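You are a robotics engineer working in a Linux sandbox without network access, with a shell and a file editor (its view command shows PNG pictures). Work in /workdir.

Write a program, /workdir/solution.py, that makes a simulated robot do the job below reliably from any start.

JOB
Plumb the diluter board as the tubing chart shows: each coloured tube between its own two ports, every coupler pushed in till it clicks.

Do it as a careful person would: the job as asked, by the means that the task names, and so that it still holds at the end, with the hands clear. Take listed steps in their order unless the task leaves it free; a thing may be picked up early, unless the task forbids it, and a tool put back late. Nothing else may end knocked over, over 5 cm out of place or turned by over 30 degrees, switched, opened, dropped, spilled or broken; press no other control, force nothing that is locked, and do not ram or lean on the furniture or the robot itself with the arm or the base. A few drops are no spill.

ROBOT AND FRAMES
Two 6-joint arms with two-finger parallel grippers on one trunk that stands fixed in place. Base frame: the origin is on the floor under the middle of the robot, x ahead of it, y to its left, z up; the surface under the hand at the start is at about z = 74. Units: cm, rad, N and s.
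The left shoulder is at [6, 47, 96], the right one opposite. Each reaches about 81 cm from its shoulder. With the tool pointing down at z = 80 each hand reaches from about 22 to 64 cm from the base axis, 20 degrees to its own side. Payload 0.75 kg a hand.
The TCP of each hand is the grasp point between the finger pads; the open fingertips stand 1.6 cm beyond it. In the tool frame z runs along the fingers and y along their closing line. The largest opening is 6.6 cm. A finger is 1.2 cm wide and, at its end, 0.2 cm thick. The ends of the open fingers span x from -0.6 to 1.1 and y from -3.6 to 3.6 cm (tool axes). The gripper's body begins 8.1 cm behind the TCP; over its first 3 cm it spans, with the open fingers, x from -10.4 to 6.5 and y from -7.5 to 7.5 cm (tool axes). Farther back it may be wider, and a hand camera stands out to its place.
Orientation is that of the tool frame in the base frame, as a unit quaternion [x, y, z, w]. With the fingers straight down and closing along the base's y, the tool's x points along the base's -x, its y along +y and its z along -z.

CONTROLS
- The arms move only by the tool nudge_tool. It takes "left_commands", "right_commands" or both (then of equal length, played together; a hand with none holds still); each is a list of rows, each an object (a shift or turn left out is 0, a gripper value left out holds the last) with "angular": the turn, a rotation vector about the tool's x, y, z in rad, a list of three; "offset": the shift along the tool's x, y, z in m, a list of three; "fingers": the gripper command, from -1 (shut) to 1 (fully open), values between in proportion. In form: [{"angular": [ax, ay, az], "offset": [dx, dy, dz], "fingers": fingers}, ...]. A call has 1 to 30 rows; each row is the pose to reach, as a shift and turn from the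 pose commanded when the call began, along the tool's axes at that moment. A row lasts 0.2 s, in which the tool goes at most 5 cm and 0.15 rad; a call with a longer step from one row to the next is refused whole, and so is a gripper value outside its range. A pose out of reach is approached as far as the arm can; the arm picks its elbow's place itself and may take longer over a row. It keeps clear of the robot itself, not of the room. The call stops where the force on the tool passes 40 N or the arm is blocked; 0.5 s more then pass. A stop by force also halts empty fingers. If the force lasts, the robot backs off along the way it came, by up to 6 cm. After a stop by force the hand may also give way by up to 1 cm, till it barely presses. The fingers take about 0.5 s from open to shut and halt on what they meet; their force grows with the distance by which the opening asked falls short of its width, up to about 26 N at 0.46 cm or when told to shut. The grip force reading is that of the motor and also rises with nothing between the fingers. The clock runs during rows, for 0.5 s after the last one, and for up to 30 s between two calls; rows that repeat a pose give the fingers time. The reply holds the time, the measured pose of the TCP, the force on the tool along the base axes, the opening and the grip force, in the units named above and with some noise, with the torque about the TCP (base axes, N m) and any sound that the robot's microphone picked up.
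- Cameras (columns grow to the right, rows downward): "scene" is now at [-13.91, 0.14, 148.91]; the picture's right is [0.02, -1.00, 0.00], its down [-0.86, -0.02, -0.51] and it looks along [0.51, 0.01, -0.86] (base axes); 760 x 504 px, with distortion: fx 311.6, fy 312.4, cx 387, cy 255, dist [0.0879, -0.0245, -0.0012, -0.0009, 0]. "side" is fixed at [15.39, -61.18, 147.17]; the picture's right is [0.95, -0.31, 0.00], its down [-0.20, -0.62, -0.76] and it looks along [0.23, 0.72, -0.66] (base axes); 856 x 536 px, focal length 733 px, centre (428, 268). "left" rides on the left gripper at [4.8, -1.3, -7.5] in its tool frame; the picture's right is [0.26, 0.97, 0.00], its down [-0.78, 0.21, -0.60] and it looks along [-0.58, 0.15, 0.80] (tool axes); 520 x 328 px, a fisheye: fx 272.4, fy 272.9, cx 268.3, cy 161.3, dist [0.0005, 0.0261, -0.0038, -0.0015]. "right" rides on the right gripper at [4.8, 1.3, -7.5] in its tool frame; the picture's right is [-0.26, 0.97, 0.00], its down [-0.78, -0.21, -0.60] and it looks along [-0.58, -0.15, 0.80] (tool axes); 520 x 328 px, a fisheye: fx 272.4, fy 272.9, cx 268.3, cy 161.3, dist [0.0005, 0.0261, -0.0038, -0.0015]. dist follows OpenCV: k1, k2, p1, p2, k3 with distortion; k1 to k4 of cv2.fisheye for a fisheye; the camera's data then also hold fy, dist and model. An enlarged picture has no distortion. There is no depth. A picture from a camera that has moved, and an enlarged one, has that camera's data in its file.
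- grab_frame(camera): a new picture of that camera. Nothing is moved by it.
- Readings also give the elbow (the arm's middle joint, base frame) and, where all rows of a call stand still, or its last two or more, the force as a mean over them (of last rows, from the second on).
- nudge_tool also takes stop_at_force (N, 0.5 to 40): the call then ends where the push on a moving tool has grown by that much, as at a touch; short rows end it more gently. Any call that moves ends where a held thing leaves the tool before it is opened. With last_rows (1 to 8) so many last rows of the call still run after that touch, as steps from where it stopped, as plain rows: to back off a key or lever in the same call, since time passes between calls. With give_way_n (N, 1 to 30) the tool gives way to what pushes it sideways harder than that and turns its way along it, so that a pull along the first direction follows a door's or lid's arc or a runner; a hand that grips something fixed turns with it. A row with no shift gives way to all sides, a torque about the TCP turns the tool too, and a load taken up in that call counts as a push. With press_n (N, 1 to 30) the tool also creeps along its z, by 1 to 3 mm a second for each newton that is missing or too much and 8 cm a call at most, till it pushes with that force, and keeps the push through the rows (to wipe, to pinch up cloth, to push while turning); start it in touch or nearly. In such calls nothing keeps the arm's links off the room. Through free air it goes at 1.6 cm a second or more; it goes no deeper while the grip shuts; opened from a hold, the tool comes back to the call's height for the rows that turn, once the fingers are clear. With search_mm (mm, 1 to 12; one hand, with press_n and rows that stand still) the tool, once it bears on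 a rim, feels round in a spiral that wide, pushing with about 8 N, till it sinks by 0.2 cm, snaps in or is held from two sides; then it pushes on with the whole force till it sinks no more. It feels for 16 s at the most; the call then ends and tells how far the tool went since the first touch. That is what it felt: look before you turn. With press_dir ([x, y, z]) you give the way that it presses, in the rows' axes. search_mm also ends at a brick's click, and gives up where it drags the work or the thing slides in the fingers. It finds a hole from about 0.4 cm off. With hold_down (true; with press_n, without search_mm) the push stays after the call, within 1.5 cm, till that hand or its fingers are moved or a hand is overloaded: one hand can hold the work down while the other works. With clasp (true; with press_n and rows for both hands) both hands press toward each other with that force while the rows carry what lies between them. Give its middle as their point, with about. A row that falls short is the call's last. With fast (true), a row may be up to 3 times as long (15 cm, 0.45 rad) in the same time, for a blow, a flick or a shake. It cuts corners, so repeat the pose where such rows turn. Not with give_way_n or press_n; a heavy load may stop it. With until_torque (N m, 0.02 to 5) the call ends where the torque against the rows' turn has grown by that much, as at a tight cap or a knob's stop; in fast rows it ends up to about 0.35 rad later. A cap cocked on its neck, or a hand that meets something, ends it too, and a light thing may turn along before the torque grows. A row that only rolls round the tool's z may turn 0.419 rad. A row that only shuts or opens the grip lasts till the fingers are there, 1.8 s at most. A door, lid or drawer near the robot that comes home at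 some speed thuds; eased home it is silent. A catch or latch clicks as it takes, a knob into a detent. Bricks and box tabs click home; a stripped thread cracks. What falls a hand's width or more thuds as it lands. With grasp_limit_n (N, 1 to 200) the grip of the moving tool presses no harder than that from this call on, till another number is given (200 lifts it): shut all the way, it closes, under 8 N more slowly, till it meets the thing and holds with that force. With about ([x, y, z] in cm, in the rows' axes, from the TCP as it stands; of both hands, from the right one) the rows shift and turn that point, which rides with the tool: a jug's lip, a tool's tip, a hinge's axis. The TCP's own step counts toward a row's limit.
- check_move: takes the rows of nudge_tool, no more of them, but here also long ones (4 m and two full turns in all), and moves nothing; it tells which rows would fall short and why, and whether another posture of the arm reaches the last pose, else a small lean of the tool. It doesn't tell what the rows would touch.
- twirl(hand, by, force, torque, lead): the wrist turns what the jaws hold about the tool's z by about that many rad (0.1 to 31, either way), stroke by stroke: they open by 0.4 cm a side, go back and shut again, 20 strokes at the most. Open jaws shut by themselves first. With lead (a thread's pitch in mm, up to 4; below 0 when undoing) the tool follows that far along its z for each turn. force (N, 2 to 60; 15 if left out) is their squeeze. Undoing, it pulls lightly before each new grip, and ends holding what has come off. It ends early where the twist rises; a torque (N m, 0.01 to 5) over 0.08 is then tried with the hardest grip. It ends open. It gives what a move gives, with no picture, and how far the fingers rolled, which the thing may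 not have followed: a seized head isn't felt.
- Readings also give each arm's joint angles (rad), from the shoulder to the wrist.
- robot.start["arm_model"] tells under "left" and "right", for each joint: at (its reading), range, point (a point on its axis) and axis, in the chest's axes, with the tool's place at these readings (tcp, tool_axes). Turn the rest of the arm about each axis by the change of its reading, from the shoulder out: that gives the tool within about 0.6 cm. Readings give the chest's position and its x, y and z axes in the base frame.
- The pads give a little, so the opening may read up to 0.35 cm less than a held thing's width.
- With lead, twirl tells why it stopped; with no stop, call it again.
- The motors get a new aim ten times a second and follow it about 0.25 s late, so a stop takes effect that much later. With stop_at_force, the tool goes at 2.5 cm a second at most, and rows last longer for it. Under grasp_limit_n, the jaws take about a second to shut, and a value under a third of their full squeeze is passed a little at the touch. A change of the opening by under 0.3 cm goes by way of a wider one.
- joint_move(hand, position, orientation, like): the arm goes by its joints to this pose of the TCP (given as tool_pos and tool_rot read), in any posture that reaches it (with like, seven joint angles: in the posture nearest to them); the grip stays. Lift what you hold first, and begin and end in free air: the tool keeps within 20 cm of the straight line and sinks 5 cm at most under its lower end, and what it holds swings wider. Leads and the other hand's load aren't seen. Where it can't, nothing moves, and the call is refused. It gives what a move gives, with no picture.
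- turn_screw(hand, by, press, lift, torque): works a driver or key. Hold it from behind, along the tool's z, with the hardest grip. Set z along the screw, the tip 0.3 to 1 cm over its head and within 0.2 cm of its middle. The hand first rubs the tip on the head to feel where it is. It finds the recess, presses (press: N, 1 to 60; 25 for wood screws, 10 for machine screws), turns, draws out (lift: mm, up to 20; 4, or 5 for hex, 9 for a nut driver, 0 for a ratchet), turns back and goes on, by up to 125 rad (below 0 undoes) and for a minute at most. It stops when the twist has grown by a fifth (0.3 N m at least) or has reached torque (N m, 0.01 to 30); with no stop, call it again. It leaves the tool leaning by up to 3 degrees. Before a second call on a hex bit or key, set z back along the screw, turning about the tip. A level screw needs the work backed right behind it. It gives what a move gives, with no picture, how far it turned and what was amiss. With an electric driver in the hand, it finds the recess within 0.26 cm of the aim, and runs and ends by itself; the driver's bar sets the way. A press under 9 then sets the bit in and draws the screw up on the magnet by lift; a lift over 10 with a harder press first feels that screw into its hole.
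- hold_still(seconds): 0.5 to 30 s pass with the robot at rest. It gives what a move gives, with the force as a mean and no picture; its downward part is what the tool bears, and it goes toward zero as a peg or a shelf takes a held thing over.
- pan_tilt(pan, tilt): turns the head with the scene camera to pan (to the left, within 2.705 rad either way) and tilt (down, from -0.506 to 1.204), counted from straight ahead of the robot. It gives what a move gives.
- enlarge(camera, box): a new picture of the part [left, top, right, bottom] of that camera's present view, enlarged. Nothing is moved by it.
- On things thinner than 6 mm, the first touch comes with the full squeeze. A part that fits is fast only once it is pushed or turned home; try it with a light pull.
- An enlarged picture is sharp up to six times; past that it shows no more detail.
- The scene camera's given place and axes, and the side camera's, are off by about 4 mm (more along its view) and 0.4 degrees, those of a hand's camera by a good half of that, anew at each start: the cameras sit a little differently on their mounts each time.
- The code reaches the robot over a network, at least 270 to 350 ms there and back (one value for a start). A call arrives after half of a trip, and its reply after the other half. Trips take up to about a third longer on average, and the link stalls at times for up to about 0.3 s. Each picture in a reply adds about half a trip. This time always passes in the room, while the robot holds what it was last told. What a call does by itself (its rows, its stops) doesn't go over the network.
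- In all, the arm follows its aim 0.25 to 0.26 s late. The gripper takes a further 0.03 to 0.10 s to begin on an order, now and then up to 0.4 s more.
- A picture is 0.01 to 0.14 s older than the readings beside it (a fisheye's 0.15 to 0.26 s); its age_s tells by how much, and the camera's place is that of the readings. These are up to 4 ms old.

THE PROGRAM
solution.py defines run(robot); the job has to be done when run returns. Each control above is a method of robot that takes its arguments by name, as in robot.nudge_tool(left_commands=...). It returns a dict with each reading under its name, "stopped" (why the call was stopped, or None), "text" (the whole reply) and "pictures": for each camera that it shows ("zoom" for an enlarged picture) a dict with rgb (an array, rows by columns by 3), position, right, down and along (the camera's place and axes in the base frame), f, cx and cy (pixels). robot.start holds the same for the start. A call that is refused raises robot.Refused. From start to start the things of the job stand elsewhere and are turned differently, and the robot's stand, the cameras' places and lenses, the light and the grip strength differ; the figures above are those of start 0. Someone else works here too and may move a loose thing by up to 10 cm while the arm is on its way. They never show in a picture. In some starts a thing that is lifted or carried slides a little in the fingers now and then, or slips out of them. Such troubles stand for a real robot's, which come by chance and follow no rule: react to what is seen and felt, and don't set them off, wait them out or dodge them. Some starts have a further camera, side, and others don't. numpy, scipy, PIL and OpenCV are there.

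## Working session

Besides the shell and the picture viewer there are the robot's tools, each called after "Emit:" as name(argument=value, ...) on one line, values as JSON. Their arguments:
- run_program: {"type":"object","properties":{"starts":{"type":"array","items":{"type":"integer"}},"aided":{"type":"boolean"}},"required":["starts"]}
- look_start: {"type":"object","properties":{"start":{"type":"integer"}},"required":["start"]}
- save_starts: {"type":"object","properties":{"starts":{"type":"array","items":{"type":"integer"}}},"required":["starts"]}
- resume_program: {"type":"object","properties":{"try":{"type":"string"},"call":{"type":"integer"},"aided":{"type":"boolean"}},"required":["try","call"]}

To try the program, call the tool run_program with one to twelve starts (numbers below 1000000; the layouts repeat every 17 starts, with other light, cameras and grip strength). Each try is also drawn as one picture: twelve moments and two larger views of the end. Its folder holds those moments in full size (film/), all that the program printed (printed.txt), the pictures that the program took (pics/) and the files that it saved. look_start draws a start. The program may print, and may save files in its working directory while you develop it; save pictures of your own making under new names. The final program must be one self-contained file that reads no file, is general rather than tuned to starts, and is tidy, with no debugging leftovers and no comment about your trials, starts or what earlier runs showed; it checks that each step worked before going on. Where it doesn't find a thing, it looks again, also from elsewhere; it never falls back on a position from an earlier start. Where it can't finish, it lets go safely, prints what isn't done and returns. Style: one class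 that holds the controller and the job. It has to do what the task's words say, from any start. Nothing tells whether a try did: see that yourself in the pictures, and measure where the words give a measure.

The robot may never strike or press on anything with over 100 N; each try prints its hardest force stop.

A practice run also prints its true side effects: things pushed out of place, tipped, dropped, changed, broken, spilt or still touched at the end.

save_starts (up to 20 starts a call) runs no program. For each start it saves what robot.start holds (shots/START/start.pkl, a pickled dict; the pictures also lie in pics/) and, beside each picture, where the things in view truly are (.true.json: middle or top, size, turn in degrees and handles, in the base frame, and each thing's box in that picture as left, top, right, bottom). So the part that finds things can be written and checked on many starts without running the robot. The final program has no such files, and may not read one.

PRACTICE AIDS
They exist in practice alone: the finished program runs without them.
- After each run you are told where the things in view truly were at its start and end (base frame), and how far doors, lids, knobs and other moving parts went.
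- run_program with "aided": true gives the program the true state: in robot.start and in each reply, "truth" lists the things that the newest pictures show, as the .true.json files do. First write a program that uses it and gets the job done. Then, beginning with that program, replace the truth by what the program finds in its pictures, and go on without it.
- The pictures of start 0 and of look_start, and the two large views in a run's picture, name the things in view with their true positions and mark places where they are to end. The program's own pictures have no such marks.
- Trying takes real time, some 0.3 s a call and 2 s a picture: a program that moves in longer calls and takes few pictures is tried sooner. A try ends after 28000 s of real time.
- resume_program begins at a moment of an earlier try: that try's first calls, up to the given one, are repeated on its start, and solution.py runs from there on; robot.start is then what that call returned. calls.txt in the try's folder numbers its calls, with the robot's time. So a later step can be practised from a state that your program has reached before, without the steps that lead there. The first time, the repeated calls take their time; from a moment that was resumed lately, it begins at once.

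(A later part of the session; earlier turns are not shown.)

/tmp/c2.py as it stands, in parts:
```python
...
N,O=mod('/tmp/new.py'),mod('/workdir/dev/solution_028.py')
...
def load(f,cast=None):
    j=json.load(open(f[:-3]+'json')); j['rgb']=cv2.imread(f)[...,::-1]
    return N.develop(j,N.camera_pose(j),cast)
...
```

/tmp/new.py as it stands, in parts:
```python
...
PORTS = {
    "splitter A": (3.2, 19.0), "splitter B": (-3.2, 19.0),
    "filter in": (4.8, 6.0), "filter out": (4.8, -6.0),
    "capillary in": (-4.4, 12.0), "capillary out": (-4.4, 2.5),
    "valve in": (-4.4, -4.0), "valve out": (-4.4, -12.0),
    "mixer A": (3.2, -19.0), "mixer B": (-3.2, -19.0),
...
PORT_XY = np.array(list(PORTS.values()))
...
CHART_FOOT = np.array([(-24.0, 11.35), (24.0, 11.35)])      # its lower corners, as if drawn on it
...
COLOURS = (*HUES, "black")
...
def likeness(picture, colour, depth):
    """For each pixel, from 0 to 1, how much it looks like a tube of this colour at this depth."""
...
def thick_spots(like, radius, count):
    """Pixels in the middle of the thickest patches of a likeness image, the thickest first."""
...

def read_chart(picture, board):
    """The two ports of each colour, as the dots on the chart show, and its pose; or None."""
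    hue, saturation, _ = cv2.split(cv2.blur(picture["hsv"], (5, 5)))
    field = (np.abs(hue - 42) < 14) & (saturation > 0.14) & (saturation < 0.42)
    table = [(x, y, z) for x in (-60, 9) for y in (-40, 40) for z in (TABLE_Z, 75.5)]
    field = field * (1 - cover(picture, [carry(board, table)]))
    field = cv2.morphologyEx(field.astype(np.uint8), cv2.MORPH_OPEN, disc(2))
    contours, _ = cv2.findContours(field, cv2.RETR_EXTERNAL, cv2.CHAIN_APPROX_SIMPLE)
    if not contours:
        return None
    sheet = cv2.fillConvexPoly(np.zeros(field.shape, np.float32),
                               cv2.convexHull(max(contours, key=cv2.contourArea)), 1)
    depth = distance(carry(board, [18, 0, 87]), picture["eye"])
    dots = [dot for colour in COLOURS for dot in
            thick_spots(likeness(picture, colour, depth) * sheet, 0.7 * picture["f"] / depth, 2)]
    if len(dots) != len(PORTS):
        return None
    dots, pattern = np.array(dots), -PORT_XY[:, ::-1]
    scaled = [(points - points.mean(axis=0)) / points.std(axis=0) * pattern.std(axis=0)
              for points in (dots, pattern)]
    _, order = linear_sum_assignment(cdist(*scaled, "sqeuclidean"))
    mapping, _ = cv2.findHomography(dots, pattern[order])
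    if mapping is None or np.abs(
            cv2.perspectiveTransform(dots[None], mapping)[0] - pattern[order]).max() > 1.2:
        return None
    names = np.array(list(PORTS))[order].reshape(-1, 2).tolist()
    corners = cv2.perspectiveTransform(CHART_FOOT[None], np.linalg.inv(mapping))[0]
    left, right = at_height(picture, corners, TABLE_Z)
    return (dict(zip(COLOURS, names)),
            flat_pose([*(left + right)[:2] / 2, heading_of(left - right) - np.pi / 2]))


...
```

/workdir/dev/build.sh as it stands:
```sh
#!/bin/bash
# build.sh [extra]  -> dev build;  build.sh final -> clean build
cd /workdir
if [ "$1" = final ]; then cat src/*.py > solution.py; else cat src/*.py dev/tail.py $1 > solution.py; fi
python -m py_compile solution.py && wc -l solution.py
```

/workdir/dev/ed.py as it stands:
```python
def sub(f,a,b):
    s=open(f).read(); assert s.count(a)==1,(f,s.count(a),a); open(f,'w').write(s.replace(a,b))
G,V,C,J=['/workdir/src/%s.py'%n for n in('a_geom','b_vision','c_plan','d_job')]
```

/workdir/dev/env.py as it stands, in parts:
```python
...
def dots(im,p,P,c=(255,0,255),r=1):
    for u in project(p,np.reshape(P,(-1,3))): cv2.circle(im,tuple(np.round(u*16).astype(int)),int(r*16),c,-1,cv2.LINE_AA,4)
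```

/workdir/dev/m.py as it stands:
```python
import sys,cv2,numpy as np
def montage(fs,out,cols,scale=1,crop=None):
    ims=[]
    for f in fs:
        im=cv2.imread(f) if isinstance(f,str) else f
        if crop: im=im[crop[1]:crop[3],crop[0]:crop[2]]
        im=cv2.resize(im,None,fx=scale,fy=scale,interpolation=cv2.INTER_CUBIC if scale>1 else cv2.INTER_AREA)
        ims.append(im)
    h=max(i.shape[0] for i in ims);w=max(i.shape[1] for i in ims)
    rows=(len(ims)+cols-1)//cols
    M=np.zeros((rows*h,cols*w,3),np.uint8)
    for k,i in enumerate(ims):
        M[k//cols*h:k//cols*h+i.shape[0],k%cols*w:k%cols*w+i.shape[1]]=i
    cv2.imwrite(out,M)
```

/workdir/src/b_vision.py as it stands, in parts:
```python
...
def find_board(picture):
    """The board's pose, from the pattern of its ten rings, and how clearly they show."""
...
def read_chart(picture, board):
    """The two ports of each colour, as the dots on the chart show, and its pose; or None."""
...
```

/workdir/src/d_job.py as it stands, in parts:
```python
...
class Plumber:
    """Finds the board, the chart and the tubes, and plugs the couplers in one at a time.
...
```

View /workdir/view/a.png

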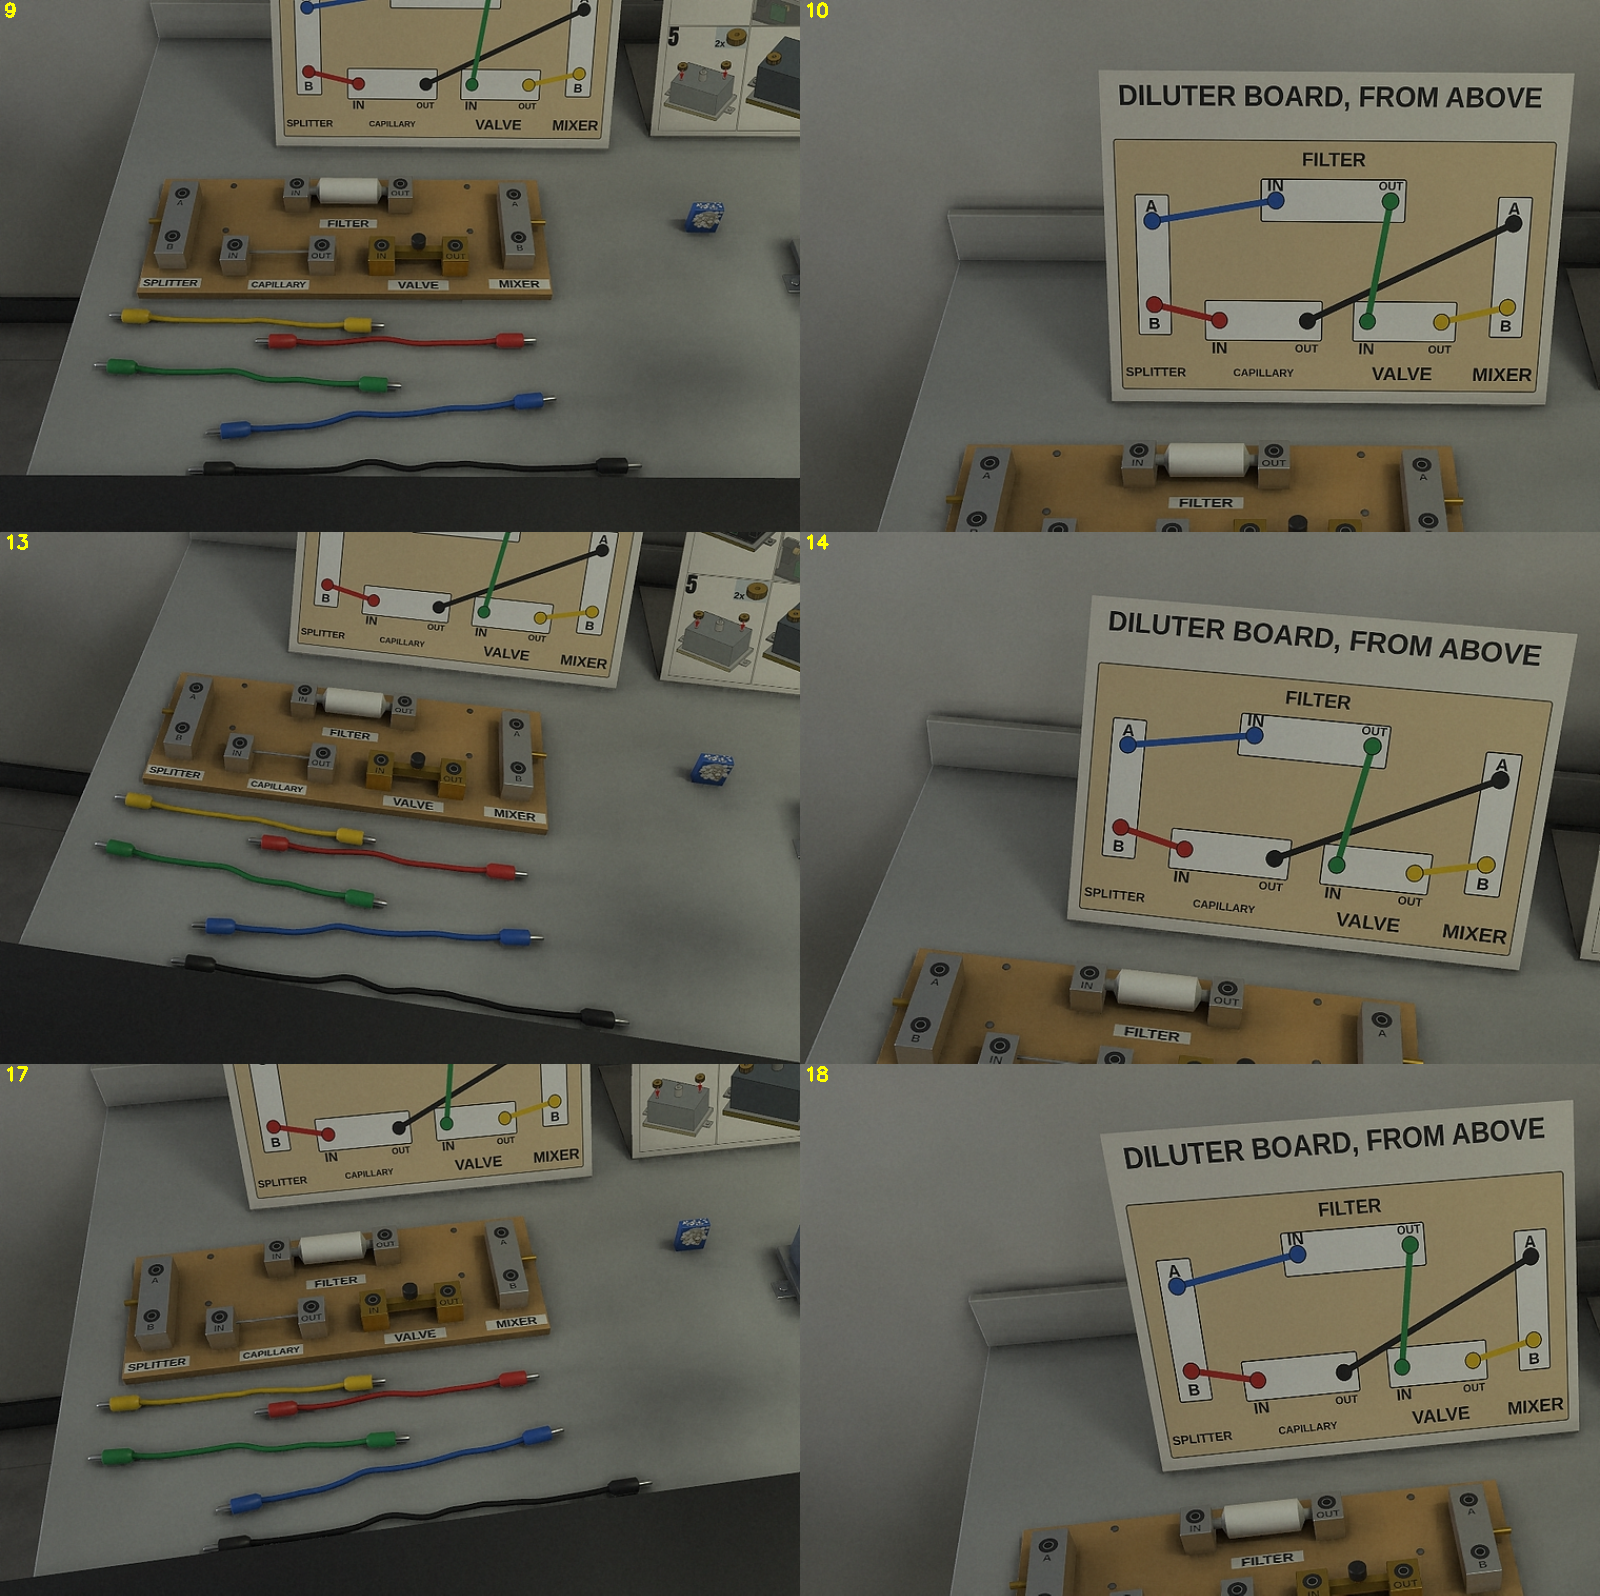

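```bash
cd /workdir && cat > /tmp/c3.py <<'EOF'
import sys; sys.path.insert(0,'/tmp'); sys.path.insert(0,'/workdir/dev')
from c2 import *
from m import montage
fs=sorted(glob.glob('/workdir/runs/029_start223607/pics/*_zoom.png'))
ts=N.thick_spots; ims=[]
for k in (0,2):
    p=load(fs[k]); board,m=N.find_board(p); q=load(fs[k+1],p['cast']); print(p['cast']*100)
    likes=[]
    def spy(like,r,c):
        x=ts(like,r,c); mean=cv2.GaussianBlur(like,(0,0),.6*r); likes.append(like); print([(s,round(float(mean[int(s[1]),int(s[0])]),2)) for s in ts(like,r,4)]); return x
    N.thick_spots=spy; print(N.read_chart(q,board))
    ims+=[cv2.cvtColor((np.max(likes,axis=0)*255).astype(np.uint8),cv2.COLOR_GRAY2BGR)]
montage(ims,'/workdir/view/a.png',2)
EOF
python /tmp/c3.py
```

```text
[101.8 103.5  94.7]
[(array([451., 190.]), 0.83), (array([335., 209.]), 0.83), (array([379., 202.]), 0.48), (array([402., 198.]), 0.48)]
[(array([560., 191.]), 0.79), (array([539., 304.]), 0.77), (array([544., 276.]), 0.5), (array([551., 241.]), 0.41)]
[(array([337., 289.]), 0.8), (array([397., 304.]), 0.8), (array([362., 295.]), 0.56)]
[(array([671., 292.]), 0.81), (array([610., 305.]), 0.81), (array([643., 298.]), 0.63)]
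[(array([677., 211.]), 0.9), (array([562., 177.]), 0.89), (array([485., 304.]), 0.89), (array([447., 176.]), 0.88)]
None
[101.8 103.6  94.6]
[(array([431., 193.]), 0.82), (array([312., 202.]), 0.8), (array([355., 198.]), 0.46)]
[(array([543., 204.]), 0.8), (array([510., 315.]), 0.77), (array([519., 286.]), 0.51), (array([530., 248.]), 0.42)]
[(array([364., 301.]), 0.79), (array([305., 280.]), 0.79)]
[(array([651., 316.]), 0.82), (array([584., 324.]), 0.82), (array([616., 320.]), 0.62)]
[(array([665., 234.]), 0.91), (array([548., 190.]), 0.88), (array([453., 310.]), 0.88), (array([431., 179.]), 0.82)]
None
```

View /workdir/view/a.png

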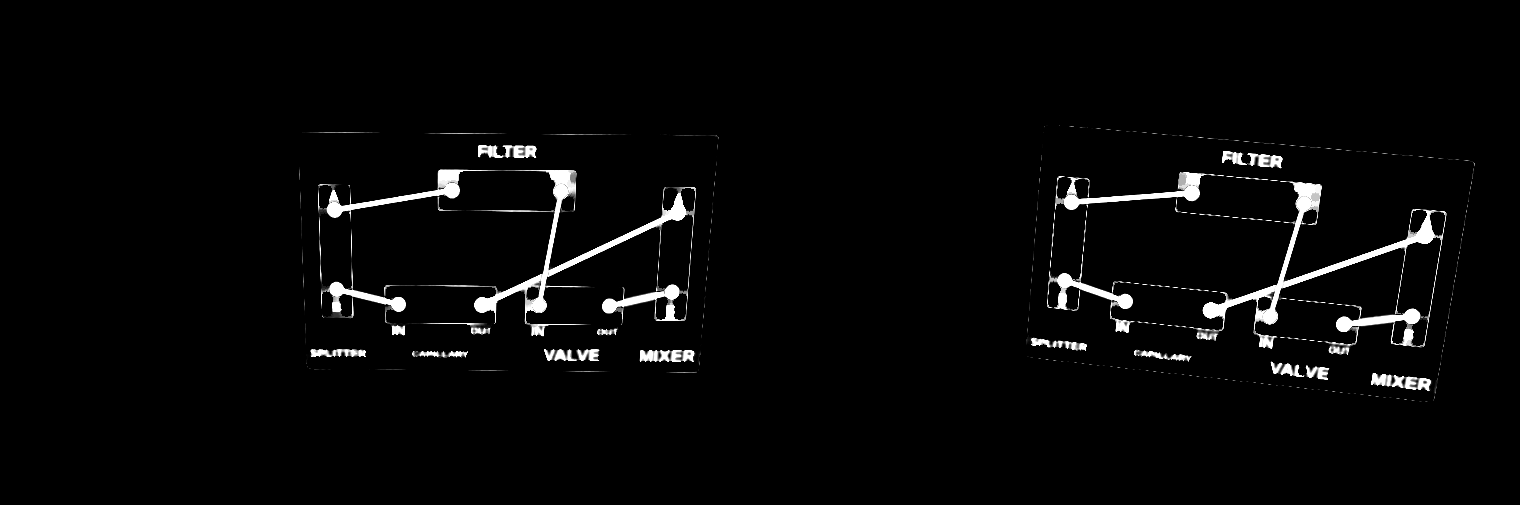

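```bash
cd /workdir && cat > /tmp/e4.py <<'EOF'
exec(open('/workdir/dev/ed.py').read())
s=open(V).read()
a=s.index('    dots = [dot for colour in COLOURS for dot in'); b=s.index('    corners = cv2.perspectiveTransform(CHART_FOOT')
s=s[:a]+'''    pairs = [itertools.combinations(thick_spots(likeness(picture, colour, depth) * sheet,
                                                0.7 * picture["f"] / depth, count), 2)
             for colour, count in zip(COLOURS, (3, 3, 3, 3, 8))]
    fits = [match_dots(np.concatenate(dots)) for dots in itertools.product(*pairs)]
    miss, order, mapping = min(fits, key=lambda fit: fit[0], default=(np.inf, None, None))
    if miss > 1.2:
        return None
    names = np.array(list(PORTS))[order].reshape(-1, 2).tolist()
'''+s[b:]
open(V,'w').write(s)
sub(V,'''def read_chart(picture, board):
    """The two ports of each colour, as the dots on the chart show, and its pose; or None."""
''','''def match_dots(dots):
    """Match ten pixels to the pattern of the ports: (worst miss, port of each, homography)."""
    pattern = -PORT_XY[:, ::-1]
    scaled = [(points - points.mean(axis=0)) / points.std(axis=0) * pattern.std(axis=0)
              for points in (dots, pattern)]
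    _, order = linear_sum_assignment(cdist(*scaled, "sqeuclidean"))
    mapping, _ = cv2.findHomography(dots, pattern[order])
    if mapping is None:
        return np.inf, order, mapping
    misses = cv2.perspectiveTransform(dots[None], mapping)[0] - pattern[order]
    return np.abs(misses).max(), order, mapping


def read_chart(picture, board):
    """The two ports of each colour, as the dots on the chart show, and its pose; or None.

    Lettering can look like a black dot, so the dots are those that fit the ports best."""
''')
EOF
python /tmp/e4.py && cat src/*.py > /tmp/new.py && cat > /tmp/c4.py <<'EOF'
import sys; sys.path.insert(0,'/tmp')
from c2 import *
want={'blue':{'splitter A','filter in'},'red':{'splitter B','capillary in'},'green':{'filter out','valve in'},'black':{'capillary out','mixer A'},'yellow':{'valve out','mixer B'}}
md=N.match_dots; log=[]
def spy(d):
    r=md(d); log.append((r[0],{c:set(n) for c,n in zip(N.COLOURS,np.array(list(N.PORTS))[r[1]].reshape(-1,2).tolist())}==want)); return r
N.match_dots=spy; out=[]
for d in sorted(sum([glob.glob('/workdir/runs/%s_*'%r) for r in sys.argv[1:]],[])):
    fs=sorted(glob.glob(d+'/pics/*_zoom.png'))
    if len(fs)<2 or int(fs[0].split('/')[-1][:3])>14: continue
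    p=load(fs[0]); board,m=N.find_board(p); q=load(fs[1],p['cast']); log.clear(); t=time.time(); r=N.read_chart(q,board); t=time.time()-t
    good=min([a for a,b in log if b],default=99); bad=min([a for a,b in log if not b],default=99)
    out.append((m,good,bad,t))
    if not r or good>0.5 or bad<1.5 or O.read_chart(q,board) is None: print(d,m,good,bad,'old',O.read_chart(q,board) is not None)
np.set_printoptions(precision=2); print(len(out)); print(np.percentile(out,[0,10,50,90,100],axis=0))
EOF
python /tmp/c4.py 019 020 026 027 028 029
```

```text
/workdir/runs/019_start11 0.7084527015686035 0.1171832654895546 1.141184974667707 old True
/workdir/runs/019_start14 0.7562783360481262 0.1785921085384472 1.0884301273992545 old True
/workdir/runs/019_start15 0.8243993520736694 0.2001976797599938 1.1047157511269585 old True
/workdir/runs/026_start106 0.6995229125022888 0.13267457441131292 1.431074017010208 old True
/workdir/runs/026_start110 0.7836856842041016 0.10883407295791514 1.1033861269364307 old True
/workdir/runs/026_start112 0.854961097240448 0.2473621110325217 1.6949734095962619 old False
/workdir/runs/027_start113 0.6377639174461365 0.16686148509948184 1.1134557449513651 old True
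/workdir/runs/027_start116 0.7074400782585144 0.1299609450719874 1.115194216628868 old True
/workdir/runs/027_start117 0.7748907804489136 0.1645849757782596 1.1311148463168959 old True
/workdir/runs/027_start124 0.7821165323257446 0.14494544186006308 1.1427085446784409 old True
/workdir/runs/028_start212 0.7181806564331055 0.09514477618368389 1.2136084345101468 old True
/workdir/runs/028_start215 0.7522770166397095 0.15453345726895762 1.0954040053967726 old True
/workdir/runs/029_start141421 0.5614159107208252 0.11739687041673008 1.4559885990587578 old True
/workdir/runs/029_start218 0.6653956174850464 0.15415247386040143 1.1165026344847075 old True
/workdir/runs/029_start219 0.8311421275138855 0.16999122111169918 1.2965814466150611 old True
/workdir/runs/029_start223607 0.8556144833564758 0.28625729049590953 2.935415069692604 old False
65
[[0.54 0.08 1.09 0.31]
 [0.64 0.11 1.12 0.35]
 [0.76 0.14 2.55 0.69]
 [0.83 0.2  2.92 0.78]
 [0.89 0.29 3.05 0.9 ]]
```

```bash
cd /workdir && python - <<'EOF'
exec(open('/workdir/dev/ed.py').read())
sub(V,'    if miss > 1.2:\n','    if miss > 0.7:\n')
EOF
cat > dev/r220.py <<'EOF'

_init = Plumber.__init__
def __init__(self, robot):
    class R:
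        def __getattr__(s, n): return getattr(robot, n)
    r = R(); st = dict(robot.start); pics = {}
    for cam in ('scene', 'left', 'right'):
        rep = robot.grab_frame(camera=cam); pics[cam] = rep['pictures'][cam]; st.update(rep)
    st.update(robot.hold_still(seconds=0.5)); st['pictures'] = pics; r.start = st
    _init(self, r); self.seated = {'filter in': 'blue'}; self.length['blue'] = 30.0
Plumber.__init__ = __init__
EOF
dev/build.sh dev/r220.py
```

```text
1873 solution.py
```

Emit:
resume_program(try="029_start220", call=81, aided=true)

```text
start 220: the program ran to its end; ended at 976 s after 373 calls; force stops 0; side effects: none; picture: runs/030_start220/film.png
truly, at the start (base frame, cm): black tube middle [24.7, -4.0, 74.3]; black coupler middle [24.5, 15.0, 74.7], turned 0.0 degrees; black coupler middle [24.5, -23.0, 74.7], turned 0.0 degrees; blue tube middle [27.7, -13.7, 74.3]; blue coupler middle [27.2, 1.3, 74.7], turned 1.0 degrees; blue coupler middle [27.9, -28.7, 74.7], turned 1.0 degrees; green tube middle [30.2, 2.7, 74.4]; green coupler middle [28.7, 16.1, 74.7], turned 6.0 degrees; green coupler middle [31.4, -10.8, 74.7], turned 6.0 degrees; red tube middle [36.5, -9.3, 74.4]; red coupler middle [34.3, 3.0, 74.7], turned 10.0 degrees; red coupler middle [38.6, -21.6, 74.7], turned 10.0 degrees; yellow tube middle [38.7, 3.6, 74.4]; yellow coupler middle [38.8, 16.1, 74.7], turned -1.0 degrees; yellow coupler middle [38.4, -8.9, 74.7], turned -1.0 degrees
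truly, at the end (base frame, cm): black tube middle [50.7, -11.9, 87.2]; black coupler middle [46.6, -1.5, 78.7], turned 56.0 degrees; black coupler middle [54.2, -23.0, 78.7], turned -65.0 degrees; blue tube middle [55.2, 8.7, 86.4]; blue coupler middle [54.2, 15.0, 78.7], turned -101.0 degrees; blue coupler middle [55.8, 2.0, 78.7], turned -75.0 degrees; green tube middle [51.6, -9.3, 85.9]; green coupler middle [46.6, -8.0, 78.7], turned -67.0 degrees; green coupler middle [55.8, -10.0, 78.7], turned -120.0 degrees; red tube middle [47.3, 11.0, 85.5]; red coupler middle [47.8, 15.0, 78.7], turned -80.0 degrees; red coupler middle [46.6, 8.0, 78.7], turned -128.0 degrees; yellow tube middle [47.2, -19.0, 85.5]; yellow coupler middle [46.6, -16.0, 78.7], turned -37.0 degrees; yellow coupler middle [47.8, -23.0, 78.7], turned -50.0 degrees; thumb nut middle [41.7, -57.8, 82.8], turned -90.0 degrees
All ten couplers clicked home.
t=974 calls=369 pics=114
```

```bash
cd /workdir && python dev/s.py 030 | head -20; dev/build.sh final && cp solution.py dev/solution_031.py && md5sum solution.py && awk 'length>100' solution.py | wc -l && grep -c -E "DEV|pickle|truth|open\(" solution.py; python -c "print([(s,s%17) for s in range(4011,4035)])"
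```

```text
===== 030_start220
197 #15 blue 1.7 l a52 12,26>splitter A h-80: L H [snap]
249 #40 green 6.9 l a52 -22,20>valve in h-90: L H [snap]
314 #70 green 1.7 r a52 -14,-20>filter out h80: L H [snap]
398 #114 black 4.5 r a52 -26,-19>mixer A h90: putdown
459 #134 black 1.6 r a52 -15,-25>mixer A h90: L L H [snap]
576 #196 black 1.1 r a52 -17,1>capillary out h10: L H [snap]
644 #228 red 5.9 l a90 -17,7>-23,22 h107: putdown
697 #241 red 2.3 l a52 -23,22>splitter B h-100: L H [snap]
753 #267 red 0.6 l a52 -12,7>capillary in h10: L H [snap]
820 #301 yellow 6.1 r a90 -12,-5>-23,-18 h-109: L H [snap]
920 #341 yellow 0.8 r a52 -10,-3>valve out h-30: L H [snap]
974.3 END 10 seated
1736 solution.py
8a5a9d6716fae43eaebefdbfc4e224f1  solution.py
0
0
[(4011, 16), (4012, 0), (4013, 1), (4014, 2), (4015, 3), (4016, 4), (4017, 5), (4018, 6), (4019, 7), (4020, 8), (4021, 9), (4022, 10), (4023, 11), (4024, 12), (4025, 13), (4026, 14), (4027, 15), (4028, 16), (4029, 0), (4030, 1), (4031, 2), (4032, 3), (4033, 4), (4034, 5)]
```

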